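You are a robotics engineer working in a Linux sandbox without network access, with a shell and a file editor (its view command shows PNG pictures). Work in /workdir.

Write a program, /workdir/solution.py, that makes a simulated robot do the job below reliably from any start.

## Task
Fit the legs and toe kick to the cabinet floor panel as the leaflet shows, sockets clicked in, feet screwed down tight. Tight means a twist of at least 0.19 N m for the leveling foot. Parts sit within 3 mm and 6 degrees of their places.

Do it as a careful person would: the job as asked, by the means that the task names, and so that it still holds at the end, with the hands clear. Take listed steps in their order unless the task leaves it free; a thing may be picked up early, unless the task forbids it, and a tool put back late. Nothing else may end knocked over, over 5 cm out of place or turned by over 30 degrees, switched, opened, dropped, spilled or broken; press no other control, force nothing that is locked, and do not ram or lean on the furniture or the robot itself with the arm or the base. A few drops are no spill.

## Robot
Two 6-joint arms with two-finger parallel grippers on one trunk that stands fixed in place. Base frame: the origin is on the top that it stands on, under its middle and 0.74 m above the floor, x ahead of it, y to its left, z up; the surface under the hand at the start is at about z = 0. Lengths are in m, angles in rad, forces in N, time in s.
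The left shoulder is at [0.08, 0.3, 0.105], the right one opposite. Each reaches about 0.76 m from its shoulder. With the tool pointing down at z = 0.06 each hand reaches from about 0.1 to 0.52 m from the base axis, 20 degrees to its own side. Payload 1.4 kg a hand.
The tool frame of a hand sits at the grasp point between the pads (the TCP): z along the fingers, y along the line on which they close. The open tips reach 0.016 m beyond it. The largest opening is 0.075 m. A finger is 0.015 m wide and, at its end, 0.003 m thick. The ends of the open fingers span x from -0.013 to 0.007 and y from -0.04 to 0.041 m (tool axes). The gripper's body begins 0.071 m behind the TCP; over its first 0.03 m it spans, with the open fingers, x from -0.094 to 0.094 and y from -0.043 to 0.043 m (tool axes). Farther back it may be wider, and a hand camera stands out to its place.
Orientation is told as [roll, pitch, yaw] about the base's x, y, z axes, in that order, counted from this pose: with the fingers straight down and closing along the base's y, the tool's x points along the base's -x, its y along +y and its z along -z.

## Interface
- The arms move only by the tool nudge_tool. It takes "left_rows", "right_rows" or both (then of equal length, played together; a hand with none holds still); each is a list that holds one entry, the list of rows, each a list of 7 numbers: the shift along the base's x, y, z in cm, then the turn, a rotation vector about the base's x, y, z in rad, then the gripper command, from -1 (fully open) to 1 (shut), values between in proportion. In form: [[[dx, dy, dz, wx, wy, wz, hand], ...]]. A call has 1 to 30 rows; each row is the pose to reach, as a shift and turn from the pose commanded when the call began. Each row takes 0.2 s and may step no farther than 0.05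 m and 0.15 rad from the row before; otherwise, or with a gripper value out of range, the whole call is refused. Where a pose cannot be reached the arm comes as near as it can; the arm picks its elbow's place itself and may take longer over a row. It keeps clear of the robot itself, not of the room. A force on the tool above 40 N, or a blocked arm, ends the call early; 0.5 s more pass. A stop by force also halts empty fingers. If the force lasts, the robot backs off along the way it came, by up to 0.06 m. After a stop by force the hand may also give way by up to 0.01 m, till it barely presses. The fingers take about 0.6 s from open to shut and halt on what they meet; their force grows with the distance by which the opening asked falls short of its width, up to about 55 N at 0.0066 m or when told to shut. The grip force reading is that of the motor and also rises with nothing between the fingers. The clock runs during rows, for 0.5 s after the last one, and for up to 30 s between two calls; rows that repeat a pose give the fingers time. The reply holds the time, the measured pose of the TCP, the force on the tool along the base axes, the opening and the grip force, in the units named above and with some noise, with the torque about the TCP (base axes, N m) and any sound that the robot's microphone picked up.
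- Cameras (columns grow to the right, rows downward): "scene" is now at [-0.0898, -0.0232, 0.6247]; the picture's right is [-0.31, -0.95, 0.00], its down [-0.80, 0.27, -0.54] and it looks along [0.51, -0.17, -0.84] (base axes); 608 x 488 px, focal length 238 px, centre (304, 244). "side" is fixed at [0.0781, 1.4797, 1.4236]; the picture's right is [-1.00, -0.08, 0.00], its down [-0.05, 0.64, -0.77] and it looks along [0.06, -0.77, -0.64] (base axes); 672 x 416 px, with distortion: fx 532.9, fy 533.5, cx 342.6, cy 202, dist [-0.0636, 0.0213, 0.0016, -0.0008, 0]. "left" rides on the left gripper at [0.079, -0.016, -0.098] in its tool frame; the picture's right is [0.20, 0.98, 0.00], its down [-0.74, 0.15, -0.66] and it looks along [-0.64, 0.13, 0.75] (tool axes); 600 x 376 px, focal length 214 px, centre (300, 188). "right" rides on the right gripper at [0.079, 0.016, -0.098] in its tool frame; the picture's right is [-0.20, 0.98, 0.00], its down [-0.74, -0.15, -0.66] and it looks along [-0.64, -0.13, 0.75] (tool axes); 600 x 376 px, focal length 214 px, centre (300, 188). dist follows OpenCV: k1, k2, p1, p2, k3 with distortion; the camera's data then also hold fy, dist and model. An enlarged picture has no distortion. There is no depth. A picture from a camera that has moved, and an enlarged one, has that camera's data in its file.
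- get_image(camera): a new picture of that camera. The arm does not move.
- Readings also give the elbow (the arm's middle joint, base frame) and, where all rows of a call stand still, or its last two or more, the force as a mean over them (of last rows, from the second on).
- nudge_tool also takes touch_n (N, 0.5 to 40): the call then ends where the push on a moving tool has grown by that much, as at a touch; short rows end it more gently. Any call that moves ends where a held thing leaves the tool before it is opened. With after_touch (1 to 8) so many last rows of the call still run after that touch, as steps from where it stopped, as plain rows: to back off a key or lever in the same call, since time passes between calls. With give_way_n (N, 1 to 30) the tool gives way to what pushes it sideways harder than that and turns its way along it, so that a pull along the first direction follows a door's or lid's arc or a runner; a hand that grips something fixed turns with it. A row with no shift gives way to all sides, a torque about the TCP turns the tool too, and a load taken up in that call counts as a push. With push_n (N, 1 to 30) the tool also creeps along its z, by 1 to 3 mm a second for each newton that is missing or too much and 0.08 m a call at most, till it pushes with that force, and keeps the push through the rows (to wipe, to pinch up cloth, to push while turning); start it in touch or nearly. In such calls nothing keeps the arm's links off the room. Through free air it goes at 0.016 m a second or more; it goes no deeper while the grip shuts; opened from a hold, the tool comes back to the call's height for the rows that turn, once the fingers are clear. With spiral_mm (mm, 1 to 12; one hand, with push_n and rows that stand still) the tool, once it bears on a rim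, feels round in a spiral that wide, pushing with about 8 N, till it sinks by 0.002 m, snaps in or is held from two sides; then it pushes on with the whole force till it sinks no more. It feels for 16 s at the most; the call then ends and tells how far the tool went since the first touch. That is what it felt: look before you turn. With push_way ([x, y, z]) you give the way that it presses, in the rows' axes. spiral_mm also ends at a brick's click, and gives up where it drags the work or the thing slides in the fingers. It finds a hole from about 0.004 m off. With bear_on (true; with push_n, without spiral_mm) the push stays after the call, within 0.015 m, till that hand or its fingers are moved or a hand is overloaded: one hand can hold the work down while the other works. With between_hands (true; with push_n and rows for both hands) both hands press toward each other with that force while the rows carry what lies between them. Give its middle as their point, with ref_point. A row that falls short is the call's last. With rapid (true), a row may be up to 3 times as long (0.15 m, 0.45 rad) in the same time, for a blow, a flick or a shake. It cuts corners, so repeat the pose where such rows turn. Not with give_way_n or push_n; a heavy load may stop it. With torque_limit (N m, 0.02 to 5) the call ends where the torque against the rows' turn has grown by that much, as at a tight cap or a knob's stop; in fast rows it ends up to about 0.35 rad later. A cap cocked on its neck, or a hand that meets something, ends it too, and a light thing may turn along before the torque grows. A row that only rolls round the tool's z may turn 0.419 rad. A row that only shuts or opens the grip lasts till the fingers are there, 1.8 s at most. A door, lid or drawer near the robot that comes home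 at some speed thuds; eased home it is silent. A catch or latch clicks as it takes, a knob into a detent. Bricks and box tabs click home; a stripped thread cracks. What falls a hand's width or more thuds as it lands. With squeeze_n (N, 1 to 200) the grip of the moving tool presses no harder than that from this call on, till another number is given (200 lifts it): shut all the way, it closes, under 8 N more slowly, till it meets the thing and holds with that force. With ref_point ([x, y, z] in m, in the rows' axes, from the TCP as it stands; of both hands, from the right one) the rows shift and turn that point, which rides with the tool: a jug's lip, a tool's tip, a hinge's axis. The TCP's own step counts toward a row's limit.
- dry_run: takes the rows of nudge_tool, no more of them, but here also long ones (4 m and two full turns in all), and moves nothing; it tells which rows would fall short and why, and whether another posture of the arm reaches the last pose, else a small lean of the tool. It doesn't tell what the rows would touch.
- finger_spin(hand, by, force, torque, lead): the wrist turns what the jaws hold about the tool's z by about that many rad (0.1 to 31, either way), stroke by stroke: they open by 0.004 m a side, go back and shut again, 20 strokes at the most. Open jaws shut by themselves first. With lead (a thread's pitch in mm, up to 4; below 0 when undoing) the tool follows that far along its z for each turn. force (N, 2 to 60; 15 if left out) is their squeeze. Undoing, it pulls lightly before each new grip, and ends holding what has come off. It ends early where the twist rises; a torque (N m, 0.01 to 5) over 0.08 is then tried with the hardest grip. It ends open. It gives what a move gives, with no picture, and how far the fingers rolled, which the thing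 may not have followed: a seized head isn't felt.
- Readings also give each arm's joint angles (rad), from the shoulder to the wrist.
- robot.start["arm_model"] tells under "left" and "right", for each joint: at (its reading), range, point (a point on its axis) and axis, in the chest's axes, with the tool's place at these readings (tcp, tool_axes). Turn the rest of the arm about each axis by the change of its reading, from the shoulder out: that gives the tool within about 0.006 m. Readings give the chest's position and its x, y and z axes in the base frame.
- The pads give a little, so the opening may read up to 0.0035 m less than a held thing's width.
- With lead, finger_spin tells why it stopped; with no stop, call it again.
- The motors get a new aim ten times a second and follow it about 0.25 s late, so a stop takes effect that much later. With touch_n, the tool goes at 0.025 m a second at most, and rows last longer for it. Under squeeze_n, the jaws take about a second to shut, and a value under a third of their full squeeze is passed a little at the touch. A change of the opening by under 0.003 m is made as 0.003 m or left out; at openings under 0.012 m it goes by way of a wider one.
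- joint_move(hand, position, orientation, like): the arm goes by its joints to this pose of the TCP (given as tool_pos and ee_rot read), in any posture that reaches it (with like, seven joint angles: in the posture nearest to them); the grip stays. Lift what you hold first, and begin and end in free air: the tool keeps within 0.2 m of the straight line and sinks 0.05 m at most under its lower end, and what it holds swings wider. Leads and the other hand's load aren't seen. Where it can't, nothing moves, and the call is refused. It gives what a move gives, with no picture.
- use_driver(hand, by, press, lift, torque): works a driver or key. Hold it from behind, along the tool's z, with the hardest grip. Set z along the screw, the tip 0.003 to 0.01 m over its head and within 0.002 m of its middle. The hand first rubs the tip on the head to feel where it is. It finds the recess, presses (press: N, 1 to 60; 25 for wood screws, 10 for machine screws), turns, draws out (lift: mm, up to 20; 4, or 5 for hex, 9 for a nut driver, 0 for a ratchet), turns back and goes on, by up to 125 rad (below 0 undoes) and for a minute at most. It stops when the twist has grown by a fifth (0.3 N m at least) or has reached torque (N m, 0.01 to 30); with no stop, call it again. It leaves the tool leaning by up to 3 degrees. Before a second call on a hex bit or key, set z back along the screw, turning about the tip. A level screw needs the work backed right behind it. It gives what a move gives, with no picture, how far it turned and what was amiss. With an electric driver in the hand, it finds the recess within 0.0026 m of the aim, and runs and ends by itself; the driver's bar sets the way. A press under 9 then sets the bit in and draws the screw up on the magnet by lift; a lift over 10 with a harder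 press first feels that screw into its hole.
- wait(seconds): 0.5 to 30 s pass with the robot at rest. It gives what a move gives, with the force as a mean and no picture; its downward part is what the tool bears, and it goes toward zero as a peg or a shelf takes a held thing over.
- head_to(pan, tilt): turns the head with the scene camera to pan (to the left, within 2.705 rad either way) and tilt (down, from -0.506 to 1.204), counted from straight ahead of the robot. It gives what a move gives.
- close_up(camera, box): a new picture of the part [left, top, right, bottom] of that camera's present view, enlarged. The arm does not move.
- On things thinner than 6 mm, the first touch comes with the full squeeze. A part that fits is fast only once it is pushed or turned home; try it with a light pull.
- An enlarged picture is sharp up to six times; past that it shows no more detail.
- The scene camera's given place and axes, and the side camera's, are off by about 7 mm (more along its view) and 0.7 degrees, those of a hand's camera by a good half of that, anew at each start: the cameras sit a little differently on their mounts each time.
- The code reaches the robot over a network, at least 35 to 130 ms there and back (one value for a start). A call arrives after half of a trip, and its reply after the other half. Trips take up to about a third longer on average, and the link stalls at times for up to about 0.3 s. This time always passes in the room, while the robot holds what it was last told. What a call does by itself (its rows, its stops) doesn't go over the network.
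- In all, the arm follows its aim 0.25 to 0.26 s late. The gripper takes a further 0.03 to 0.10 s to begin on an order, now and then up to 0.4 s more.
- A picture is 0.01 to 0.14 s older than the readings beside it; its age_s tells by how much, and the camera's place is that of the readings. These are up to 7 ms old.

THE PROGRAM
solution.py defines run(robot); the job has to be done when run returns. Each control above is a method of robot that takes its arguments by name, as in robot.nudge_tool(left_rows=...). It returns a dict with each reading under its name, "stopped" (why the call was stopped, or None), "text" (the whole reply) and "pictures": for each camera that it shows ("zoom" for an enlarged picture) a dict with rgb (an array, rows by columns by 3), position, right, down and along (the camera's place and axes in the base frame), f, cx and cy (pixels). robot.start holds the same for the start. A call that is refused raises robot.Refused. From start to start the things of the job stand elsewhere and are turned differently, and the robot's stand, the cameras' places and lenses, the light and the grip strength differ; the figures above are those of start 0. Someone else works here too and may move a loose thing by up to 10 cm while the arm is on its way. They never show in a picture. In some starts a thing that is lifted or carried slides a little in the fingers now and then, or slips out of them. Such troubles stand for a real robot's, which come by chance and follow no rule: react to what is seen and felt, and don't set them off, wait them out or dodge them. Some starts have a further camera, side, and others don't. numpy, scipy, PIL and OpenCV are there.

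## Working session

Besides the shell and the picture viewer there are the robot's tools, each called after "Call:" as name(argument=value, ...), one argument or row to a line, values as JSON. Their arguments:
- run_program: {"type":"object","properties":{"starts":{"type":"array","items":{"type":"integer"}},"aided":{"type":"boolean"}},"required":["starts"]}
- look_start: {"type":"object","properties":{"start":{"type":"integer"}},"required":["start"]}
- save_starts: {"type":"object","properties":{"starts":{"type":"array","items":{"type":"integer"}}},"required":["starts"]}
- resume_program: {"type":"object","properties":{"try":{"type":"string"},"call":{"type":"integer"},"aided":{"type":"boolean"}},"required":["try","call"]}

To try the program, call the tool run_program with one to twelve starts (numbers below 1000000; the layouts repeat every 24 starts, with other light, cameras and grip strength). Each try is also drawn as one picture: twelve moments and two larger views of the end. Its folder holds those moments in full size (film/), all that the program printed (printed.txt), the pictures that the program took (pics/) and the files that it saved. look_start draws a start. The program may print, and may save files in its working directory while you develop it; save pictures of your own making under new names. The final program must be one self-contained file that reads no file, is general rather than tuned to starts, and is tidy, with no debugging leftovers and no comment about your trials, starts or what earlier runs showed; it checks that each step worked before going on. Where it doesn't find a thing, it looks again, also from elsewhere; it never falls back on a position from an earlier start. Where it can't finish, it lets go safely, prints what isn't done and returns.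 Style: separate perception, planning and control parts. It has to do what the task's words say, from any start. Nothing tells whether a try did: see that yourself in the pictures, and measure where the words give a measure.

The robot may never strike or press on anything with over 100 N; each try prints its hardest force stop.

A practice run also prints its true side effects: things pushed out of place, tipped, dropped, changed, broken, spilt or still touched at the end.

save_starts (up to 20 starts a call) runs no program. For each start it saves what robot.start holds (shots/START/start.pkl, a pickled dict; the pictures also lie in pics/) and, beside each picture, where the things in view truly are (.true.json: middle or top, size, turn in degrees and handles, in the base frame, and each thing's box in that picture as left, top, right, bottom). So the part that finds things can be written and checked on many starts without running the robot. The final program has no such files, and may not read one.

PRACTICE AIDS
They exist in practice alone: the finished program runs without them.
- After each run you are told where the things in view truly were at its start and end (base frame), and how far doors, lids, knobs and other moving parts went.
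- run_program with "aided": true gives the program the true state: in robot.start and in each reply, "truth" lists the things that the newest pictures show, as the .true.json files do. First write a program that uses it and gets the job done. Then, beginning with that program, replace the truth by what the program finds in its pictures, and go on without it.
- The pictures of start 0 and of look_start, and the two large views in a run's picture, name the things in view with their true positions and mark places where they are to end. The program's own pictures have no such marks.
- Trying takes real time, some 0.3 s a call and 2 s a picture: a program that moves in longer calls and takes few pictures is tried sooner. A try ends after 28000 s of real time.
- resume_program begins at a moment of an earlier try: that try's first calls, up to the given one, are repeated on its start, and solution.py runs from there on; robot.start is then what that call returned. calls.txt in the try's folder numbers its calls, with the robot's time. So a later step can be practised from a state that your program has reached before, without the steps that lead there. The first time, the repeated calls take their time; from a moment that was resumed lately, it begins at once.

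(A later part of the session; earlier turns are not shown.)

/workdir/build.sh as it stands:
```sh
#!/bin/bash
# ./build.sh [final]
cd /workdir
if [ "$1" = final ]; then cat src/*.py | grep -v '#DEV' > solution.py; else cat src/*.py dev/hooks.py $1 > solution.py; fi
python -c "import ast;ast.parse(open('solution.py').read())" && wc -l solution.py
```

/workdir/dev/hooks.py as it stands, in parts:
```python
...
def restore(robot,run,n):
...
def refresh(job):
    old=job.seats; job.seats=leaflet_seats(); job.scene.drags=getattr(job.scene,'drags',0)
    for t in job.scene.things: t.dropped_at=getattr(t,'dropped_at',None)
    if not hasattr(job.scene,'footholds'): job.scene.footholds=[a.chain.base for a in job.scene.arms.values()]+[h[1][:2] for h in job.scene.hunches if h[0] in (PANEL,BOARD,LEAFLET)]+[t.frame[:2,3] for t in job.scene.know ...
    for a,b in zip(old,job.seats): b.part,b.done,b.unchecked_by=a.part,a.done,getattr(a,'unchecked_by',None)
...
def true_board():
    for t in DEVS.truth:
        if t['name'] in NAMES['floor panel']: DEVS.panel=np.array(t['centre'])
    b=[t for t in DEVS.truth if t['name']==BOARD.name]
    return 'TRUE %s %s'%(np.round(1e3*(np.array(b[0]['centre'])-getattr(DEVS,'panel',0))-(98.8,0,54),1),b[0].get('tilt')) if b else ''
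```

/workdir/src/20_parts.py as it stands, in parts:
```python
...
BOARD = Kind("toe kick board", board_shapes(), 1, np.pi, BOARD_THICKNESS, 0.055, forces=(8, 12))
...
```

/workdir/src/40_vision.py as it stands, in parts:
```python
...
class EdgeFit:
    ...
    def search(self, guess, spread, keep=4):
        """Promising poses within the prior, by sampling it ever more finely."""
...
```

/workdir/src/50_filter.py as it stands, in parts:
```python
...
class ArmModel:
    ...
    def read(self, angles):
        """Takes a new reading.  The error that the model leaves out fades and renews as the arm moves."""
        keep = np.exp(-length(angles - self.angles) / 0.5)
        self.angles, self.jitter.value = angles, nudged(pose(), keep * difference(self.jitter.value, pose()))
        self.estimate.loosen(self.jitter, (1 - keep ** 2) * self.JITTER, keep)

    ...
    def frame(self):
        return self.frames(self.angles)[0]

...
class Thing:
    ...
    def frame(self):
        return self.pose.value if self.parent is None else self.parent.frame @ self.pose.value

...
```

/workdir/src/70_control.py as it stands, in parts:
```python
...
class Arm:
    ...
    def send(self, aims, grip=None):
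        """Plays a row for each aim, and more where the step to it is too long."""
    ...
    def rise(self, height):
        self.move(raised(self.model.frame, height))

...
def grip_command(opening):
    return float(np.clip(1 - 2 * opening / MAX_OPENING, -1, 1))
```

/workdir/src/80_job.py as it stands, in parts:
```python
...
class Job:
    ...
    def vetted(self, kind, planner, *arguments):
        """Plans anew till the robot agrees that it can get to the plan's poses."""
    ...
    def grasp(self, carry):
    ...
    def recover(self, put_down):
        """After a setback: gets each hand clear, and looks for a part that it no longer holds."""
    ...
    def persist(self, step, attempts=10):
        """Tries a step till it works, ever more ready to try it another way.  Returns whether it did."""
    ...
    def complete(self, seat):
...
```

Call:
run_program(
  starts=[122,148,139,240,243,244,245,246,247,248,249,250],
)

```text
start 122: the program ran to its end; ended at 1539 s after 1021 calls; force stops 0; side effects: none; picture: runs/100_start122/film.png
truly, at the start (base frame, m): leg post middle [0.16, -0.475, 0.057], turned -90.0 degrees; leg post middle [0.23, -0.475, 0.057], turned -90.0 degrees; leg post middle [0.3, -0.475, 0.057], turned -90.0 degrees; leg post middle [0.37, -0.475, 0.057], turned -90.0 degrees; kick board clip middle [0.434, 0.118, 0.015], turned -74.0 degrees; kick board clip middle [0.231, 0.242, 0.015], turned -77.0 degrees; toe kick board middle [0.315, 0.03, 0.042], turned 0.0 degrees; leg socket middle [0.113, 0.096, 0.019], turned -97.0 degrees; leveling foot middle [0.045, -0.485, 0.02], turned -121.0 degrees; leg socket middle [0.022, 0.151, 0.019], turned -116.0 degrees; leveling foot middle [0.152,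 -0.672, 0.02], turned -84.0 degrees; leg socket middle [0.225, 0.104, 0.019], turned -74.0 degrees; leveling foot middle [0.363, -0.554, 0.02], turned -78.0 degrees; leg socket middle [0.134, 0.194, 0.019], turned -41.0 degrees; leveling foot middle [0.195, -0.59, 0.02], turned -73.0 degrees; cabinet base leaflet middle [0.557, -0.327, 0.133], turned -92.0 degrees
truly, at the end (base frame, m): leg post middle [0.175, -0.355, 0.075], turned -91.0 degrees; leg post middle [0.174, -0.085, 0.075], turned -33.0 degrees; leg post middle [0.305, -0.085, 0.075], turned -26.0 degrees; leg post middle [0.305, -0.355, 0.075], turned -31.0 degrees; kick board clip middle [0.319, -0.085, 0.038], turned -90.0 degrees; kick board clip middle [0.32, -0.355, 0.038], turned -90.0 degrees; toe kick board middle [0.35, -0.22, 0.062], turned 90.0 degrees; leg socket middle [0.305, -0.355, 0.027], turned -150.0 degrees; leveling foot middle [0.175, -0.355, 0.124], turned 40.0 degrees; leg socket middle [0.175, -0.355, 0.027], turned 89.0 degrees; leveling foot middle [0.174, -0.085, 0.124], turned 30.0 degrees; leg socket middle [0.304, -0.085, 0.027], turned -90.0 degrees; leveling foot middle [0.305, -0.085, 0.124], turned 75.0 degrees; leg socket middle [0.174, -0.085, 0.027], turned -150.0 degrees; leveling foot middle [0.305, -0.355, 0.124], turned -89.0 degrees; cabinet floor panel middle [0.25, -0.22, 0.009], turned -90.0 degrees
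Setback: the leveling foot can't be found
All parts are fitted and the feet are tight.

start 148: the program ran to its end; ended at 1353 s after 817 calls; force stops 0; side effects: none; picture: runs/100_start148/film.png
truly, at the start (base frame, m): leg post middle [0.21, -0.425, 0.057], turned -90.0 degrees; leg post middle [0.28, -0.425, 0.057], turned -90.0 degrees; leg post middle [0.35, -0.425, 0.057], turned -90.0 degrees; leg post middle [0.42, -0.425, 0.057], turned -90.0 degrees; kick board clip middle [0.416, 0.161, 0.015], turned -111.0 degrees; kick board clip middle [0.358, 0.249, 0.015], turned -103.0 degrees; toe kick board middle [0.365, 0.08, 0.042], turned 0.0 degrees; leg socket middle [0.102, 0.151, 0.019], turned -109.0 degrees; leveling foot middle [0.104, -0.498, 0.02], turned -105.0 degrees; leg socket middle [0.196, 0.205, 0.019], turned -66.0 degrees; leveling foot middle [0.182, -0.575, 0.02], turned -96.0 degrees; leg socket middle [0.292, 0.165, 0.019], turned -68.0 degrees; leveling foot middle [0.379, -0.508, 0.02], turned -69.0 degrees; leg socket middle [0.264, 0.291, 0.019], turned -72.0 degrees; leveling foot middle [0.294, -0.634, 0.02], turned -103.0 degrees; screw box middle [0.359, -0.89, 0.298], turned -88.0 degrees
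truly, at the end (base frame, m): leg post middle [0.225, -0.306, 0.075], turned -28.0 degrees; leg post middle [0.225, -0.035, 0.075], turned 26.0 degrees; leg post middle [0.355, -0.305, 0.075], turned -92.0 degrees; leg post middle [0.355, -0.035, 0.075], turned -27.0 degrees; kick board clip middle [0.37, -0.305, 0.038], turned -89.0 degrees; kick board clip middle [0.37, -0.035, 0.038], turned -90.0 degrees; toe kick board middle [0.4, -0.17, 0.062], turned 90.0 degrees; leg socket middle [0.355, -0.305, 0.027], turned 88.0 degrees; leveling foot middle [0.225, -0.306, 0.124], turned 37.0 degrees; leg socket middle [0.225, -0.305, 0.027], turned 29.0 degrees; leveling foot middle [0.225, -0.035, 0.124], turned -47.0 degrees; leg socket middle [0.225, -0.035, 0.027], turned -151.0 degrees; leveling foot middle [0.355, -0.035, 0.124], turned 48.0 degrees; leg socket middle [0.355, -0.035, 0.027], turned -90.0 degrees; leveling foot middle [0.355, -0.305, 0.124], turned -95.0 degrees; cabinet floor panel middle [0.3, -0.17, 0.009], turned -90.0 degrees
All parts are fitted and the feet are tight.

start 139: the program ran to its end; ended at 1449 s after 921 calls; force stops 0; side effects: none; picture: runs/100_start139/film.png
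truly, at the start (base frame, m): leg post middle [0.21, -0.425, 0.057], turned -90.0 degrees; leg post middle [0.28, -0.425, 0.057], turned -90.0 degrees; leg post middle [0.35, -0.425, 0.057], turned -90.0 degrees; leg post middle [0.42, -0.425, 0.057], turned -90.0 degrees; kick board clip middle [0.383, 0.165, 0.015], turned -85.0 degrees; kick board clip middle [0.512, 0.181, 0.015], turned -62.0 degrees; toe kick board middle [0.365, 0.08, 0.042], turned 0.0 degrees; leg socket middle [0.113, 0.142, 0.019], turned -79.0 degrees; leveling foot middle [0.129, -0.51, 0.02], turned -110.0 degrees; leg socket middle [0.159, 0.227, 0.019], turned -53.0 degrees; leveling foot middle [0.17, -0.633, 0.02], turned -88.0 degrees; leg socket middle [0.292, 0.165, 0.019], turned -68.0 degrees; leveling foot middle [0.321, -0.508, 0.02], turned -81.0 degrees; leg socket middle [0.256, 0.298, 0.019], turned -45.0 degrees; leveling foot middle [0.245, -0.632, 0.02], turned -96.0 degrees; screw box middle [0.358, -0.891, 0.238], turned -86.0 degrees
truly, at the end (base frame, m): leg post middle [0.224, -0.305, 0.075], turned -36.0 degrees; leg post middle [0.224, -0.035, 0.075], turned -33.0 degrees; leg post middle [0.354, -0.305, 0.075], turned -86.0 degrees; leg post middle [0.354, -0.035, 0.075], turned -26.0 degrees; kick board clip middle [0.369, -0.035, 0.038], turned -90.0 degrees; kick board clip middle [0.369, -0.306, 0.038], turned -90.0 degrees; toe kick board middle [0.399, -0.172, 0.062], turned 90.0 degrees; leg socket middle [0.354, -0.305, 0.027], turned 90.0 degrees; leveling foot middle [0.224, -0.306, 0.124], turned 32.0 degrees; leg socket middle [0.224, -0.305, 0.027], turned -32.0 degrees; leveling foot middle [0.224, -0.035, 0.124], turned -27.0 degrees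; leg socket middle [0.224, -0.035, 0.027], turned -91.0 degrees; leveling foot middle [0.354, -0.035, 0.124], turned 32.0 degrees; leg socket middle [0.354, -0.035, 0.027], turned -150.0 degrees; leveling foot middle [0.354, -0.305, 0.124], turned -89.0 degrees; cabinet floor panel middle [0.299, -0.17, 0.009], turned -90.0 degrees
Setback: the leaflet can't be found
Setback: the toe kick board doesn't sit in its place
All parts are fitted and the feet are tight.

start 240: the program ran to its end; ended at 1450 s after 910 calls; force stops 0; side effects: none; picture: runs/100_start240/film.png
truly, at the start (base frame, m): leg post middle [0.21, -0.425, 0.057], turned -90.0 degrees; leg post middle [0.28, -0.425, 0.057], turned -90.0 degrees; leg post middle [0.35, -0.425, 0.057], turned -90.0 degrees; leg post middle [0.42, -0.425, 0.057], turned -90.0 degrees; kick board clip middle [0.378, 0.135, 0.015], turned -83.0 degrees; kick board clip middle [0.415, 0.277, 0.015], turned -80.0 degrees; toe kick board middle [0.365, 0.08, 0.042], turned 0.0 degrees; leg socket middle [0.184, 0.14, 0.019], turned -96.0 degrees; leveling foot middle [0.099, -0.442, 0.02], turned -119.0 degrees; leg socket middle [0.146, 0.218, 0.019], turned -83.0 degrees; leveling foot middle [0.138, -0.596, 0.02], turned -50.0 degrees; leg socket middle [0.268, 0.155, 0.019], turned -68.0 degrees; leveling foot middle [0.275, -0.509, 0.02], turned -80.0 degrees; leg socket middle [0.248, 0.296, 0.019], turned -22.0 degrees; leveling foot middle [0.387, -0.517, 0.02], turned -59.0 degrees; screw box middle [0.358, -0.891, 0.238], turned -86.0 degrees
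truly, at the end (base frame, m): leg post middle [0.225, -0.304, 0.075], turned -88.0 degrees; leg post middle [0.225, -0.035, 0.075], turned -34.0 degrees; leg post middle [0.355, -0.305, 0.075], turned -87.0 degrees; leg post middle [0.355, -0.035, 0.075], turned -26.0 degrees; kick board clip middle [0.37, -0.305, 0.038], turned -90.0 degrees; kick board clip middle [0.37, -0.034, 0.038], turned -90.0 degrees; toe kick board middle [0.4, -0.17, 0.062], turned 90.0 degrees; leg socket middle [0.355, -0.305, 0.027], turned 149.0 degrees; leveling foot middle [0.225, -0.304, 0.124], turned -95.0 degrees; leg socket middle [0.225, -0.305, 0.027], turned -151.0 degrees; leveling foot middle [0.225, -0.035, 0.124], turned 8.0 degrees; leg socket middle [0.225, -0.035, 0.027], turned -92.0 degrees; leveling foot middle [0.355, -0.305, 0.124], turned -11.0 degrees; leg socket middle [0.355, -0.035, 0.027], turned -150.0 degrees; leveling foot middle [0.355, -0.035, 0.124], turned 57.0 degrees; cabinet floor panel middle [0.3, -0.17, 0.009], turned -90.0 degrees
Setback: the arm would meet the robot's body
All parts are fitted and the feet are tight.

start 243: the program ran to its end; ended at 1461 s after 895 calls; force stops 0; side effects: none; picture: runs/100_start243/film.png
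truly, at the start (base frame, m): leg post middle [0.21, -0.425, 0.057], turned -90.0 degrees; leg post middle [0.28, -0.425, 0.057], turned -90.0 degrees; leg post middle [0.35, -0.425, 0.057], turned -90.0 degrees; leg post middle [0.42, -0.425, 0.057], turned -90.0 degrees; kick board clip middle [0.383, 0.155, 0.015], turned -98.0 degrees; kick board clip middle [0.486, 0.231, 0.015], turned -94.0 degrees; toe kick board middle [0.365, 0.08, 0.042], turned 0.0 degrees; leg socket middle [0.122, 0.125, 0.019], turned -91.0 degrees; leveling foot middle [0.106, -0.465, 0.02], turned -71.0 degrees; leg socket middle [0.135, 0.214, 0.019], turned -70.0 degrees; leveling foot middle [0.192, -0.537, 0.02], turned -100.0 degrees; leg socket middle [0.263, 0.159, 0.019], turned -62.0 degrees; leveling foot middle [0.298, -0.516, 0.02], turned -79.0 degrees; leg socket middle [0.291, 0.249, 0.019], turned -32.0 degrees; leveling foot middle [0.29, -0.605, 0.02], turned -83.0 degrees; screw box middle [0.358, -0.891, 0.238], turned -86.0 degrees
truly, at the end (base frame, m): leg post middle [0.225, -0.305, 0.075], turned -31.0 degrees; leg post middle [0.225, -0.035, 0.075], turned -34.0 degrees; leg post middle [0.355, -0.305, 0.075], turned -88.0 degrees; leg post middle [0.355, -0.035, 0.075], turned -26.0 degrees; kick board clip middle [0.37, -0.305, 0.038], turned -91.0 degrees; kick board clip middle [0.37, -0.035, 0.038], turned -90.0 degrees; toe kick board middle [0.4, -0.169, 0.062], turned 90.0 degrees; leg socket middle [0.355, -0.305, 0.027], turned -152.0 degrees; leveling foot middle [0.225, -0.305, 0.124], turned -52.0 degrees; leg socket middle [0.225, -0.305, 0.027], turned -91.0 degrees; leveling foot middle [0.225, -0.035, 0.124], turned -52.0 degrees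; leg socket middle [0.225, -0.035, 0.027], turned -152.0 degrees; leveling foot middle [0.355, -0.035, 0.124], turned 77.0 degrees; leg socket middle [0.355, -0.035, 0.027], turned -30.0 degrees; leveling foot middle [0.356, -0.305, 0.124], turned -80.0 degrees; cabinet floor panel middle [0.3, -0.17, 0.009], turned -90.0 degrees
Setback: the toe kick board doesn't sit in its place
All parts are fitted and the feet are tight.

start 244: the simulator could not run this start; take another

start 245: the program ran to its end; ended at 1502 s after 884 calls; force stops 0; side effects: none; picture: runs/100_start245/film.png
truly, at the start (base frame, m): leg post middle [0.21, -0.425, 0.057], turned -90.0 degrees; leg post middle [0.28, -0.425, 0.057], turned -90.0 degrees; leg post middle [0.35, -0.425, 0.057], turned -90.0 degrees; leg post middle [0.42, -0.425, 0.057], turned -90.0 degrees; kick board clip middle [0.478, 0.166, 0.015], turned -56.0 degrees; kick board clip middle [0.413, 0.293, 0.015], turned -86.0 degrees; toe kick board middle [0.365, 0.08, 0.042], turned 0.0 degrees; leg socket middle [0.101, 0.083, 0.019], turned -59.0 degrees; leveling foot middle [0.103, -0.48, 0.02], turned -83.0 degrees; leg socket middle [0.192, 0.189, 0.019], turned -78.0 degrees; leveling foot middle [0.152, -0.577, 0.02], turned -52.0 degrees; leg socket middle [0.293, 0.154, 0.019], turned -87.0 degrees; leveling foot middle [0.31, -0.519, 0.02], turned -88.0 degrees; leg socket middle [0.29, 0.234, 0.019], turned -75.0 degrees; leveling foot middle [0.36, -0.615, 0.02], turned -52.0 degrees; screw box middle [0.358, -0.891, 0.238], turned -86.0 degrees
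truly, at the end (base frame, m): leg post middle [0.224, -0.305, 0.075], turned -96.0 degrees; leg post middle [0.225, -0.035, 0.075], turned 26.0 degrees; leg post middle [0.354, -0.305, 0.075], turned -86.0 degrees; leg post middle [0.355, -0.035, 0.075], turned -27.0 degrees; kick board clip middle [0.369, -0.305, 0.038], turned -90.0 degrees; kick board clip middle [0.37, -0.035, 0.038], turned -90.0 degrees; toe kick board middle [0.4, -0.172, 0.062], turned 90.0 degrees; leg socket middle [0.354, -0.305, 0.027], turned -30.0 degrees; leveling foot middle [0.224, -0.305, 0.124], turned 53.0 degrees; leg socket middle [0.224, -0.305, 0.027], turned 148.0 degrees; leveling foot middle [0.225, -0.035, 0.124], turned 9.0 degrees; leg socket middle [0.225, -0.035, 0.027], turned -91.0 degrees; leveling foot middle [0.355, -0.035, 0.124], turned 13.0 degrees; leg socket middle [0.355, -0.035, 0.027], turned -91.0 degrees; leveling foot middle [0.354, -0.305, 0.124], turned -54.0 degrees; cabinet floor panel middle [0.299, -0.17, 0.009], turned -90.0 degrees
Setback: the leveling foot can't be found
All parts are fitted and the feet are tight.

start 246: the program ran to its end; ended at 1428 s after 839 calls; force stops 0; side effects: none; picture: runs/100_start246/film.png
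truly, at the start (base frame, m): leg post middle [0.21, -0.425, 0.057], turned -90.0 degrees; leg post middle [0.28, -0.425, 0.057], turned -90.0 degrees; leg post middle [0.35, -0.425, 0.057], turned -90.0 degrees; leg post middle [0.42, -0.425, 0.057], turned -90.0 degrees; kick board clip middle [0.402, 0.17, 0.015], turned -79.0 degrees; kick board clip middle [0.522, 0.169, 0.015], turned -97.0 degrees; toe kick board middle [0.365, 0.08, 0.042], turned 0.0 degrees; leg socket middle [0.119, 0.058, 0.019], turned -67.0 degrees; leveling foot middle [0.131, -0.515, 0.02], turned -74.0 degrees; leg socket middle [0.208, 0.187, 0.019], turned -92.0 degrees; leveling foot middle [0.21, -0.545, 0.02], turned -84.0 degrees; leg socket middle [0.292, 0.165, 0.019], turned -68.0 degrees; leveling foot middle [0.382, -0.514, 0.02], turned -79.0 degrees; leg socket middle [0.206, 0.288, 0.019], turned -91.0 degrees; leveling foot middle [0.392, -0.628, 0.02], turned -45.0 degrees; screw box middle [0.358, -0.891, 0.238], turned -86.0 degrees
truly, at the end (base frame, m): leg post middle [0.225, -0.304, 0.075], turned 25.0 degrees; leg post middle [0.225, -0.035, 0.075], turned -33.0 degrees; leg post middle [0.355, -0.035, 0.075], turned -28.0 degrees; leg post middle [0.355, -0.305, 0.075], turned -87.0 degrees; kick board clip middle [0.37, -0.035, 0.038], turned -90.0 degrees; kick board clip middle [0.369, -0.305, 0.038], turned -90.0 degrees; toe kick board middle [0.4, -0.17, 0.062], turned 90.0 degrees; leg socket middle [0.355, -0.305, 0.027], turned 149.0 degrees; leveling foot middle [0.225, -0.304, 0.124], turned 41.0 degrees; leg socket middle [0.225, -0.305, 0.027], turned -91.0 degrees; leveling foot middle [0.225, -0.035, 0.124], turned -26.0 degrees;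 leg socket middle [0.225, -0.035, 0.027], turned -151.0 degrees; leveling foot middle [0.355, -0.035, 0.124], turned 32.0 degrees; leg socket middle [0.355, -0.035, 0.027], turned -92.0 degrees; leveling foot middle [0.355, -0.305, 0.124], turned -12.0 degrees; cabinet floor panel middle [0.3, -0.17, 0.009], turned -90.0 degrees
All parts are fitted and the feet are tight.

start 247: the program ran to its end; ended at 1437 s after 884 calls; force stops 0; side effects: none; picture: runs/100_start247/film.png
truly, at the start (base frame, m): leg post middle [0.21, -0.425, 0.057], turned -90.0 degrees; leg post middle [0.28, -0.425, 0.057], turned -90.0 degrees; leg post middle [0.35, -0.425, 0.057], turned -90.0 degrees; leg post middle [0.42, -0.425, 0.057], turned -90.0 degrees; kick board clip middle [0.417, 0.158, 0.015], turned -105.0 degrees; kick board clip middle [0.392, 0.277, 0.015], turned -66.0 degrees; toe kick board middle [0.365, 0.08, 0.042], turned 0.0 degrees; leg socket middle [0.142, 0.145, 0.019], turned -81.0 degrees; leveling foot middle [0.084, -0.439, 0.02], turned -98.0 degrees; leg socket middle [0.146, 0.232, 0.019], turned -89.0 degrees; leveling foot middle [0.158, -0.538, 0.02], turned -62.0 degrees; leg socket middle [0.271, 0.161, 0.019], turned -96.0 degrees; leveling foot middle [0.334, -0.511, 0.02], turned -86.0 degrees; leg socket middle [0.24, 0.274, 0.019], turned -34.0 degrees; leveling foot middle [0.254, -0.642, 0.02], turned -35.0 degrees; screw box middle [0.358, -0.891, 0.238], turned -86.0 degrees
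truly, at the end (base frame, m): leg post middle [0.225, -0.305, 0.075], turned -35.0 degrees; leg post middle [0.225, -0.035, 0.075], turned -33.0 degrees; leg post middle [0.356, -0.305, 0.075], turned -86.0 degrees; leg post middle [0.355, -0.035, 0.075], turned -26.0 degrees; kick board clip middle [0.37, -0.305, 0.038], turned -90.0 degrees; kick board clip middle [0.37, -0.034, 0.038], turned -90.0 degrees; toe kick board middle [0.4, -0.169, 0.062], turned 90.0 degrees; leg socket middle [0.355, -0.305, 0.027], turned 150.0 degrees; leveling foot middle [0.226, -0.305, 0.124], turned -121.0 degrees; leg socket middle [0.225, -0.305, 0.027], turned -152.0 degrees; leveling foot middle [0.356, -0.305, 0.124], turned 35.0 degrees; leg socket middle [0.225, -0.035, 0.027], turned -91.0 degrees; leveling foot middle [0.355, -0.035, 0.124], turned 34.0 degrees; leg socket middle [0.355, -0.035, 0.027], turned -150.0 degrees; leveling foot middle [0.225, -0.035, 0.124], turned 34.0 degrees; cabinet floor panel middle [0.3, -0.17, 0.009], turned -90.0 degrees
All parts are fitted and the feet are tight.

start 248: the program ran to its end; ended at 1438 s after 859 calls; force stops 0; side effects: none; picture: runs/100_start248/film.png
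truly, at the start (base frame, m): leg post middle [0.21, -0.425, 0.057], turned -90.0 degrees; leg post middle [0.28, -0.425, 0.057], turned -90.0 degrees; leg post middle [0.35, -0.425, 0.057], turned -90.0 degrees; leg post middle [0.42, -0.425, 0.057], turned -90.0 degrees; kick board clip middle [0.477, 0.172, 0.015], turned -71.0 degrees; kick board clip middle [0.414, 0.269, 0.015], turned -85.0 degrees; toe kick board middle [0.365, 0.08, 0.042], turned 0.0 degrees; leg socket middle [0.096, 0.077, 0.019], turned -124.0 degrees; leveling foot middle [0.098, -0.506, 0.02], turned -97.0 degrees; leg socket middle [0.177, 0.17, 0.019], turned -74.0 degrees; leveling foot middle [0.125, -0.611, 0.02], turned -70.0 degrees; leg socket middle [0.292, 0.165, 0.019], turned -68.0 degrees; leveling foot middle [0.335, -0.507, 0.02], turned -70.0 degrees; leg socket middle [0.191, 0.287, 0.019], turned -68.0 degrees; leveling foot middle [0.392, -0.634, 0.02], turned -50.0 degrees; screw box middle [0.358, -0.891, 0.238], turned -86.0 degrees
truly, at the end (base frame, m): leg post middle [0.224, -0.305, 0.075], turned -33.0 degrees; leg post middle [0.224, -0.035, 0.075], turned 31.0 degrees; leg post middle [0.354, -0.305, 0.075], turned -85.0 degrees; leg post middle [0.355, -0.035, 0.075], turned -26.0 degrees; kick board clip middle [0.369, -0.305, 0.038], turned -90.0 degrees; kick board clip middle [0.369, -0.035, 0.038], turned -90.0 degrees; toe kick board middle [0.4, -0.17, 0.062], turned 90.0 degrees; leg socket middle [0.354, -0.305, 0.027], turned -29.0 degrees; leveling foot middle [0.224, -0.305, 0.124], turned 60.0 degrees; leg socket middle [0.224, -0.035, 0.027], turned -90.0 degrees; leveling foot middle [0.224, -0.035, 0.124], turned 0.0 degrees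; leg socket middle [0.354, -0.035, 0.027], turned -150.0 degrees; leveling foot middle [0.355, -0.035, 0.124], turned 80.0 degrees; leg socket middle [0.224, -0.305, 0.027], turned 30.0 degrees; leveling foot middle [0.355, -0.305, 0.124], turned -27.0 degrees; cabinet floor panel middle [0.299, -0.17, 0.009], turned -90.0 degrees
Setback: the toe kick board doesn't sit in its place
All parts are fitted and the feet are tight.

start 249: the program ran to its end; ended at 1573 s after 1014 calls; force stops 0; side effects: none; picture: runs/100_start249/film.png
truly, at the start (base frame, m): leg post middle [0.16, -0.475, 0.057], turned -90.0 degrees; leg post middle [0.23, -0.475, 0.057], turned -90.0 degrees; leg post middle [0.3, -0.475, 0.057], turned -90.0 degrees; leg post middle [0.37, -0.475, 0.057], turned -90.0 degrees; kick board clip middle [0.473, 0.103, 0.015], turned -97.0 degrees; kick board clip middle [0.371, 0.113, 0.015], turned -117.0 degrees; toe kick board middle [0.315, 0.03, 0.042], turned 0.0 degrees; leg socket middle [0.149, 0.117, 0.019], turned -98.0 degrees; leveling foot middle [0.093, -0.539, 0.02], turned -75.0 degrees; leg socket middle [0.157, 0.215, 0.019], turned -96.0 degrees; leveling foot middle [0.076, -0.668, 0.02], turned -103.0 degrees; leg socket middle [0.237, 0.104, 0.019], turned -71.0 degrees; leveling foot middle [0.266, -0.563, 0.02], turned -69.0 degrees; leg socket middle [0.242, 0.202, 0.019], turned -57.0 degrees; leveling foot middle [0.177, -0.64, 0.02], turned -53.0 degrees; cabinet base leaflet middle [0.537, -0.306, 0.133], turned -84.0 degrees
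truly, at the end (base frame, m): leg post middle [0.175, -0.355, 0.075], turned -32.0 degrees; leg post middle [0.174, -0.085, 0.075], turned 25.0 degrees; leg post middle [0.305, -0.084, 0.075], turned -27.0 degrees; leg post middle [0.305, -0.354, 0.075], turned -29.0 degrees; kick board clip middle [0.32, -0.354, 0.038], turned -90.0 degrees; kick board clip middle [0.319, -0.084, 0.038], turned -89.0 degrees; toe kick board middle [0.35, -0.22, 0.062], turned 90.0 degrees; leg socket middle [0.175, -0.355, 0.027], turned 30.0 degrees; leveling foot middle [0.174, -0.085, 0.124], turned 84.0 degrees; leg socket middle [0.174, -0.085, 0.027], turned -94.0 degrees; leveling foot middle [0.175, -0.355, 0.124], turned -16.0 degrees; leg socket middle [0.304, -0.084, 0.027], turned -91.0 degrees; leveling foot middle [0.305, -0.084, 0.124], turned 49.0 degrees; leg socket middle [0.305, -0.354, 0.027], turned 147.0 degrees; leveling foot middle [0.305, -0.354, 0.124], turned -55.0 degrees; cabinet floor panel middle [0.25, -0.22, 0.009], turned -90.0 degrees
Setback: the leaflet can't be found
Setback: the leg socket is not where it was
Setback: stopped in row 4 (left hand): the held thing left the tool; the commanded pose is now the 
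Setback: no hand can do this with the leg post
All parts are fitted and the feet are tight.

start 250: the program ran to its end; ended at 1471 s after 865 calls; force stops 0; side effects: none; picture: runs/100_start250/film.png
truly, at the start (base frame, m): leg post middle [0.21, -0.425, 0.057], turned -90.0 degrees; leg post middle [0.28, -0.425, 0.057], turned -90.0 degrees; leg post middle [0.35, -0.425, 0.057], turned -90.0 degrees; leg post middle [0.42, -0.425, 0.057], turned -90.0 degrees; kick board clip middle [0.376, 0.167, 0.015], turned -72.0 degrees; kick board clip middle [0.431, 0.29, 0.015], turned -126.0 degrees; toe kick board middle [0.352, 0.081, 0.042], turned 0.0 degrees; leg socket middle [0.099, 0.122, 0.019], turned -60.0 degrees; leveling foot middle [0.132, -0.45, 0.02], turned -68.0 degrees; leg socket middle [0.183, 0.211, 0.019], turned -87.0 degrees; leveling foot middle [0.169, -0.639, 0.02], turned -65.0 degrees; leg socket middle [0.276, 0.161, 0.019], turned -78.0 degrees; leveling foot middle [0.339, -0.512, 0.02], turned -87.0 degrees; leg socket middle [0.292, 0.255, 0.019], turned -39.0 degrees; leveling foot middle [0.367, -0.596, 0.02], turned -44.0 degrees; screw box middle [0.359, -0.89, 0.298], turned -88.0 degrees
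truly, at the end (base frame, m): leg post middle [0.225, -0.305, 0.075], turned -33.0 degrees; leg post middle [0.225, -0.035, 0.075], turned 26.0 degrees; leg post middle [0.355, -0.305, 0.075], turned -86.0 degrees; leg post middle [0.355, -0.035, 0.075], turned -25.0 degrees; kick board clip middle [0.37, -0.305, 0.038], turned -90.0 degrees; kick board clip middle [0.369, -0.035, 0.038], turned -90.0 degrees; toe kick board middle [0.4, -0.169, 0.062], turned 90.0 degrees; leg socket middle [0.355, -0.305, 0.027], turned -30.0 degrees; leveling foot middle [0.225, -0.305, 0.124], turned -52.0 degrees; leg socket middle [0.225, -0.305, 0.027], turned 31.0 degrees; leveling foot middle [0.225, -0.035, 0.124], turned -9.0 degrees; leg socket middle [0.225, -0.035, 0.027], turned -93.0 degrees; leveling foot middle [0.355, -0.035, 0.124], turned 59.0 degrees; leg socket middle [0.355, -0.035, 0.027], turned -89.0 degrees; leveling foot middle [0.356, -0.305, 0.124], turned -58.0 degrees; cabinet floor panel middle [0.3, -0.17, 0.009], turned -90.0 degrees
Setback: the toe kick board doesn't sit in its place
All parts are fitted and the feet are tight.
```

```bash
cd /workdir; ls runs/100_start245 | grep -v ck_ | tr '\n' ' '; echo; for s in 245 139 243 248 250; do echo $s; grep "FITTED toe\|lined up\|SHIFT\|   end " runs/100_start$s/out.txt | tail -9 | cut -c1-130; done; cat dev/ends2.py | head -30; sed -n '/def find_end/,/^    def /p' src/55_scene.py; sed -n '/def end_edges/,/^def /p' src/40_vision.py
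```

```text
calls.txt film film.png log.pkl out.txt pics printed.txt solution.py 
245
[445 884s]    end 0.0 [0.94 0.38]
[452 897s]    end 0.0 [0.95 0.38]
[462 925s]    end 0.0 [0.94 0.41]
[464 928s]    lined up [-1.26 -1.56 -0.89  2.66 -0.36 -3.11] 
[468 938s]    end 0.0 [0.95 0.4 ]
[470 941s]    lined up [-1.65 -0.63  1.03  0.97 -2.8  -4.65] 
[477 949s]    end -0.25 [0.91 0.37]
[481 954s]    end 0.25 [0.87 0.28]
[481 954s] FITTED toe kick board [-0.85 -1.38 -0.94  0.8  46.59 -0.32] 
139
[484 865s] FITTED toe kick board [-0.93  2.26 -1.38 -1.44 55.22  0.78] 
[484 865s] SHIFT
[488 871s]    end 0.0 [0.91 0.37]
[492 877s]    end 0.75 [0.72 0.37]
[499 889s]    lined up [-0.18  2.57 -1.57 -1.05 48.71 -0.56] 
[501 899s]    lined up [-0.01  0.09 -0.49  1.16  3.88  0.53] 
[508 907s]    end 0.25 [0.86 0.19]
[512 912s]    end 0.0 [0.71 0.36]
[512 913s] FITTED toe kick board [-0.35 -1.28 -1.28 -1.58 54.19 -0.26] 
243
[458 857s] FITTED toe kick board [-0.23  4.14 -1.74 -1.94 62.29  0.11] 
[458 857s] SHIFT
[462 863s]    end 0.0 [0.85 0.42]
[466 869s]    end 0.25 [0.96 0.27]
[473 881s]    lined up [ 0.18  4.26 -1.58 -1.56 51.49  3.92] 
[475 892s]    lined up [ 1.03  0.43 -1.04 -0.51 -0.27  2.75] 
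[482 900s]    end 0.0 [0.89 0.39]
[486 905s]    end 0.25 [0.85 0.45]
[486 906s] FITTED toe kick board [-0.01 -0.05 -1.44 -0.59 56.08  1.89] 
248
[442 854s] FITTED toe kick board [ 0.45  2.6  -2.48 -0.69 62.76  1.32] 
[442 854s] SHIFT
[445 859s]    end -0.25 [0.93 0.5 ]
[448 864s]    end -0.75 [1.   0.31]
[454 874s]    lined up [ 0.07  2.48 -2.23 -2.55 59.08 -2.15] 
[456 885s]    lined up [ 1.22  0.18 -1.62  0.74 -2.62  3.33] 
[462 893s]    end 0.25 [0.9  0.21]
[465 897s]    end -0.75 [1.   0.15]
[465 898s] FITTED toe kick board [ 0.08  0.37 -2.33 -1.3  60.96  1.94] 
250
[444 919s] SHIFT
[448 925s]    end -0.5 [0.9  0.29]
[451 928s]    end -1.0 [0.99 0.38]
[458 940s]    lined up [-0.5  -0.91 -2.08 -1.04 63.43  0.43] 
[460 951s]    lined up [-0.89  0.83 -1.24  0.58  3.25  1.61] 
[462 961s]    lined up [-0.28  0.43 -1.09  0.4   1.26 -0.72] 
[468 967s]    end 0.0 [0.94 0.22]
[471 971s]    end -1.0 [1.   0.25]
[471 971s] FITTED toe kick board [ 0.13  0.27 -2.15 -0.15 58.25  0.43] 
from ck import *
D=sum([pickle.load(open(f,'rb')) for f in sorted(glob.glob('/tmp/ends_*.pkl'))],[])
def prep(g):
    pic=Picture(cv2.imdecode(g['rgb'],1).astype(np.float32),g['focal'],g['centre'])
    bl=[(Shape([Solid(c) for c in cs]),f,mg) for cs,f,mg in g['blockers']]
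    return EdgeFit(pic,BOARD.shape,bl)
SL=np.arange(-25,25.01,0.25)*MM
def scan(fit,frame):
    e=fit.edges(frame,10**4); across=abs(e[:,4])<0.5; ends=e[across]
    if len(ends)<8: return None
    fr=frame@pose(position=np.outer(SL,Y))
    s1=fit.picture.agreement(fr,ends,1.5).mean(axis=1)
    return s1,len(ends)
if __name__=='__main__':
  for g in D:
    fit=prep(g); r=scan(fit,g['frame'])
    if r is None: print(g['run'][-3:],g['n'],'no end'); continue
    s,n=r; b=s.argmax(); rival=s[abs(SL-SL[b])>2.5*MM].max()
    g['r']=(SL[b]/MM,s[b],rival,s[100],n)
  R=np.array([g['r'] for g in D if 'r' in g])
  print(len(R),'best pct',np.percentile(R[:,1],[0,5,25,50]),'gap pct',np.percentile(R[:,1]-R[:,2],[0,5,25,50]),'n',np.percentile(R[:,4],[0,5,50]))
  for g in D:
    if 'r' in g and (abs(g['r'][0])>0.9 or g['r'][1]<0.45 or g['r'][1]-g['r'][2]<0.12): print(g['run'][-3:],g['n'],'held' if g['held'] else 'fit' if g['fitted'] else 'loose','q %.2f slide %.2f best %.2f rival %.2f here %.2f n %d'%(g['q'],*g['r']))
    def find_end(self, board):
        """Its long edges fit wherever the board is along them, so this goes by its end.  Returns whether that shows."""
        fit = self.fit(board.shape, board)
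        slide = fit.best_slide(self.predict(board).frame)
        note("   end", slide and round(slide / MM, 2), getattr(fit, "scores", ""))  #DEV
        if slide is not None and abs(slide) > 1.5 * MM:
            board.pose.value = board.pose.value @ shift(y=slide)
            board.loosen_lengthwise(2 * MM)
            self.track(board)
        return slide is not None

    def try_pose(self, thing, frame, spread, parent=None):
    def end_edges(self, frame):
        """The samples that run across the length of a shape that is long in y."""
        edges = self.edges(frame, most=10 ** 4)
        return edges[abs(edges[:, 4]) < 0.5]

    def end_quality(self, frame):
        ends = self.end_edges(frame)
        return self.picture.agreement(frame[None], ends, 1.0).mean() if len(ends) >= 12 else 0.0

    def best_slide(self, frame):
        """The shift along its length at which the shape's ends agree best, if it stands out."""
        ends, slides = self.end_edges(frame), np.arange(-30, 30, 0.25) * MM
        if len(ends) < 8:
            return None
        scores = self.picture.agreement(frame @ pose(position=np.outer(slides, Y)), ends, 1.5).mean(axis=1)
        best = scores.argmax()
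        rival = scores[abs(slides - slides[best]) > 2.5 * MM].max()
        self.scores = np.round([scores[best], rival], 2)  #DEV
        return slides[best] if scores[best] > max(0.5, rival + 0.18) else None

    def slot_spin(self, frame):
        """The turn that puts a clip's slot where the picture is orange outside the ring, if it stands out."""
        slot = np.vstack([solid.edges()[:, :3] for solid in CLIP.shape.solids[2:]])
        slot += 0.15 * (slot.mean(axis=0) - slot)
        least = 0.68 * np.median(self.picture.orange_at(apply(frame, ring(0.0225, RING_HEIGHT))))
        turns, back, scores = np.arange(-180, 180, 4) * DEG, inverse(frame), []
        for points in apply(frame @ spin(turns), slot):
            telling = self.unblocked(points) & ~CLIP.probe.hides(back[:3, 3], apply(back, 2 * points), 1 * MM)
            scores.append(np.mean(telling * np.where(self.picture.orange_at(points) > least, 1, -1)))
        best = np.argmax(scores)
        rival = np.max(scores, where=abs(wrapped(turns - turns[best])) > 50 * DEG, initial=0)
        self.scores = np.round([scores[best], rival], 2)  #DEV
        return turns[best] if scores[best] > 0.15 + rival else None


def on_plane(picture, camera, pixels, height):
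```

```bash
cd /workdir; python - <<'E'
import glob,re,numpy as np
first=[];later=[];tr=[]
for f in sorted(glob.glob('runs/0[6-9]*/out.txt')+glob.glob('runs/1*/out.txt')):
    s=open(f).read(); sh=False
    for l in s.splitlines():
        if 'SHIFT' in l: sh=True
        m=re.search(r'FITTED toe kick board \[(.*?)\](.*)',l)
        if m:
            v=[float(x) for x in m[1].split()]; (later if sh else first).append(v[1])
            t=re.search(r'TRUE \[(.*?)\]',m[2])
            if t: tr.append((v[1],float(t[1].split()[1])))
for n,a in (('first',first),('after shift',later)):
    a=np.abs(a); print(n,len(a),[ (t,int((a>t).sum())) for t in (0.8,1.0,1.2,1.4,2,3)])
print(np.mean(first)); tr=np.array(tr); print(len(tr),np.std(tr[:,0]-tr[:,1]),np.abs(tr[:,0]-tr[:,1]).max())
E
grep -h "SETBACK" runs/0[7-8]*/out.txt runs/100*/out.txt | grep -v "^Traceback" | sed 's/.*SETBACK //' | cut -c1-60 | sort | uniq -c | sort -rn | head -24
```

```text
first 74 [(0.8, 36), (1.0, 30), (1.2, 27), (1.4, 18), (2, 5), (3, 2)]
after shift 22 [(0.8, 8), (1.0, 8), (1.2, 4), (1.4, 3), (2, 2), (3, 0)]
-0.29067567567567565
12 0.4200958885249362 1.03
     30 the arm would meet the robot's body 
     26 no way to stand it on edge 
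     23 the kick board clip is not where it was 
     17 the toe kick board doesn't sit in its place 
     17 no hand can do this with the leveling foot 
     14 the leg socket is not where it was 
     10 the fingers missed the foot 
      8 the leaflet can't be found 
      7 the toe kick board can't be found 
      5 the picture doesn't tell which side of the clip is its top 
      3 stopped in row 4 (right hand): the held thing left the tool;
      3 stopped in row 4 (left hand): the held thing left the tool; 
      2 the toe kick board is not where it was 
      2 the panel is not where it was 
      2 the leveling foot is not where it was 
      2 the leveling foot can't be found 
      2 no hand can do this with the toe kick board 
      2 no hand can do this with the leg post 
      2 no free path 
      1 the panel can't be found 
      1 the kick board clip doesn't sit in its place 
      1 the kick board clip doesn't go in 
      1 the fingers don't get round the leg socket 
      1 stopped in row 12 (right hand): the arm was blocked; the com
```

```bash
cd /workdir; grep -c "no hand can do this with the leveling foot\|the fingers missed the foot" runs/0[7-8]*/out.txt runs/100*/out.txt | grep -v ":0"; grep "SETBACK\|LOST\|CARRY.*post" runs/100_start249/out.txt | cut -c1-150; cat > dev/fall0.py <<'E'

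def run(robot):
    import os,re
    n=int(re.search(r'(\d+)_start',os.getcwd())[1]) if re.search(r'(\d+)_start',os.getcwd()) else int(time.time())
    job,more=restore(robot,'085_start240',429); refresh(job); sc=job.scene; sc.random=np.random.default_rng(n); seat=job.seats[10]
    for height in (0.012,0.028):
        arm=job.grasp(job.vetted(BOARD,plan_fitting,[sc.board],sc.panel.frame@seat.on_panel)); arm.rise(height)
        arm.send(np.array([arm.aim]*4),grip_command(0.016)); arm.send(np.array([arm.aim]*4),grip_command(0.03)); arm.rise(0.045-height)
        job.persist(lambda: job.recover(False),1); print(height,sc.board.known,true_board())
    job.persist(lambda: job.complete(seat)); print(seat.done)
E
./build.sh dev/fall0.py
```

```text
runs/071_start1091/out.txt:10
runs/073_start203/out.txt:9
runs/074_start203/out.txt:2
runs/075_start203/out.txt:2
runs/076_start203/out.txt:2
runs/077_start203/out.txt:2
[57 149s] SETBACK the leaflet can't be found 
[65 164s] SETBACK the leg socket is not where it was 
[250 489s] SETBACK stopped in row 4 (left hand): the held thing left the tool; the commanded pose is now the measured one 
[250 489s] LOST kick board clip 0.0
[331 629s] CARRY right leg post [ 0.29 -0.47  0.  ] [ 0.3  -0.08  0.02] True 1.4108507199452518 [ -5.24 -19.54 -29.69]
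[360 678s] CARRY right leg post [ 0.36 -0.47  0.  ] [ 0.3  -0.35  0.02] True 1.8492149267932632 [-10.47 -18.13 -59.37]
[388 725s] CARRY right leg post [ 0.22 -0.47  0.  ] [ 0.17 -0.08  0.02] True 1.6508615331323415 [ -6.98 -19.18 -39.59]
[419 774s] SETBACK no hand can do this with the leg post 
[432 785s] CARRY right leg post [ 0.15 -0.47  0.  ] [ 0.17 -0.35  0.02] True 14.914022091245013 [  -9.6    -6.72 -109.68]
2867 solution.py
```

Call:
resume_program(
  try="085_start240",
  call=429,
  aided=true,
)

```text
start 240: the program ran to its end; ended at 924 s after 136 calls; force stops 0; side effects: none; picture: runs/101_start240/film.png
truly, at the start (base frame, m): leg post middle [0.21, -0.425, 0.057], turned -90.0 degrees; leg post middle [0.28, -0.425, 0.057], turned -90.0 degrees; leg post middle [0.35, -0.425, 0.057], turned -90.0 degrees; leg post middle [0.42, -0.425, 0.057], turned -90.0 degrees; kick board clip middle [0.378, 0.135, 0.015], turned -83.0 degrees; kick board clip middle [0.415, 0.277, 0.015], turned -80.0 degrees; toe kick board middle [0.365, 0.08, 0.042], turned 0.0 degrees; leg socket middle [0.184, 0.14, 0.019], turned -96.0 degrees; leveling foot middle [0.099, -0.442, 0.02], turned -119.0 degrees; leg socket middle [0.146, 0.218, 0.019], turned -83.0 degrees; leveling foot middle [0.138, -0.596, 0.02], turned -50.0 degrees; leg socket middle [0.268, 0.155, 0.019], turned -68.0 degrees; leveling foot middle [0.275, -0.509, 0.02], turned -80.0 degrees; leg socket middle [0.248, 0.296, 0.019], turned -22.0 degrees; leveling foot middle [0.387, -0.517, 0.02], turned -59.0 degrees; screw box middle [0.358, -0.891, 0.238], turned -86.0 degrees
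truly, at the end (base frame, m): leg post middle [0.225, -0.305, 0.075], turned -91.0 degrees; leg post middle [0.225, -0.035, 0.075], turned -32.0 degrees; leg post middle [0.355, -0.304, 0.075], turned -90.0 degrees; leg post middle [0.355, -0.035, 0.075], turned -29.0 degrees; kick board clip middle [0.37, -0.305, 0.038], turned -91.0 degrees; kick board clip middle [0.37, -0.034, 0.038], turned -90.0 degrees; toe kick board middle [0.399, -0.17, 0.062], turned 90.0 degrees; leg socket middle [0.355, -0.305, 0.027], turned 150.0 degrees; leveling foot middle [0.099, -0.442, 0.02], turned -119.0 degrees; leg socket middle [0.225, -0.305, 0.027], turned -151.0 degrees; leveling foot middle [0.138, -0.596, 0.02], turned -50.0 degrees; leg socket middle [0.225, -0.035, 0.027], turned -92.0 degrees; leveling foot middle [0.275, -0.509, 0.02], turned -80.0 degrees; leg socket middle [0.355, -0.035, 0.027], turned -150.0 degrees; leveling foot middle [0.387, -0.517, 0.02], turned -59.0 degrees; cabinet floor panel middle [0.3, -0.17, 0.009], turned -90.0 degrees
0.012 True TRUE [-35.8 248.  -21. ] 0
0.028 True TRUE [-38.8 249.  -21. ] 0
True
```

```bash
cd /workdir; grep "askew\|gripped\|CARRY\|SETBACK\|FITTED\|LOST\|FOUND\|missing" runs/101_start240/out.txt | cut -c1-150 | head -40
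```

```text
[447 23s] gripped 0.0118 0.012
[451 27s] LOST toe kick board 0.0297
[453 32s] missing ['toe kick board']
[456 42s] missing ['toe kick board']
[458 49s] missing ['toe kick board']
[460 57s]     FOUND toe kick board q 0.86 n 260 s 6.3 d 0.32 [376  86   4] True err [12.5  8.  -0. ] yaw 1.4 tilt 0/0.6
[460 57s] missing []
[475 77s] gripped 0.0118 0.012
[479 81s] LOST toe kick board 0.0297
[482 89s] missing ['toe kick board']
[484 95s] missing ['toe kick board']
[486 100s] missing ['toe kick board']
[488 109s] missing ['toe kick board']
[490 116s] missing ['toe kick board']
[492 122s]     FOUND toe kick board q 0.87 n 260 s 0.1 d 0.41 [375  87   3] True err [14.6  7.2 -1.4] yaw 1.7 tilt 0/1.0
[492 122s] missing []
[492 122s] CARRY right toe kick board [0.37 0.09 0.  ] [ 0.42 -0.16  0.03] True 7.5410005648610845 [-23.51 -23.51 -87.75]
[507 142s] gripped 0.0118 0.012
[565 256s] FITTED toe kick board [-1.59 -0.4  -0.93 -0.14 57.38  3.33] TRUE [ 0.2  0.  -1. ] 4
```

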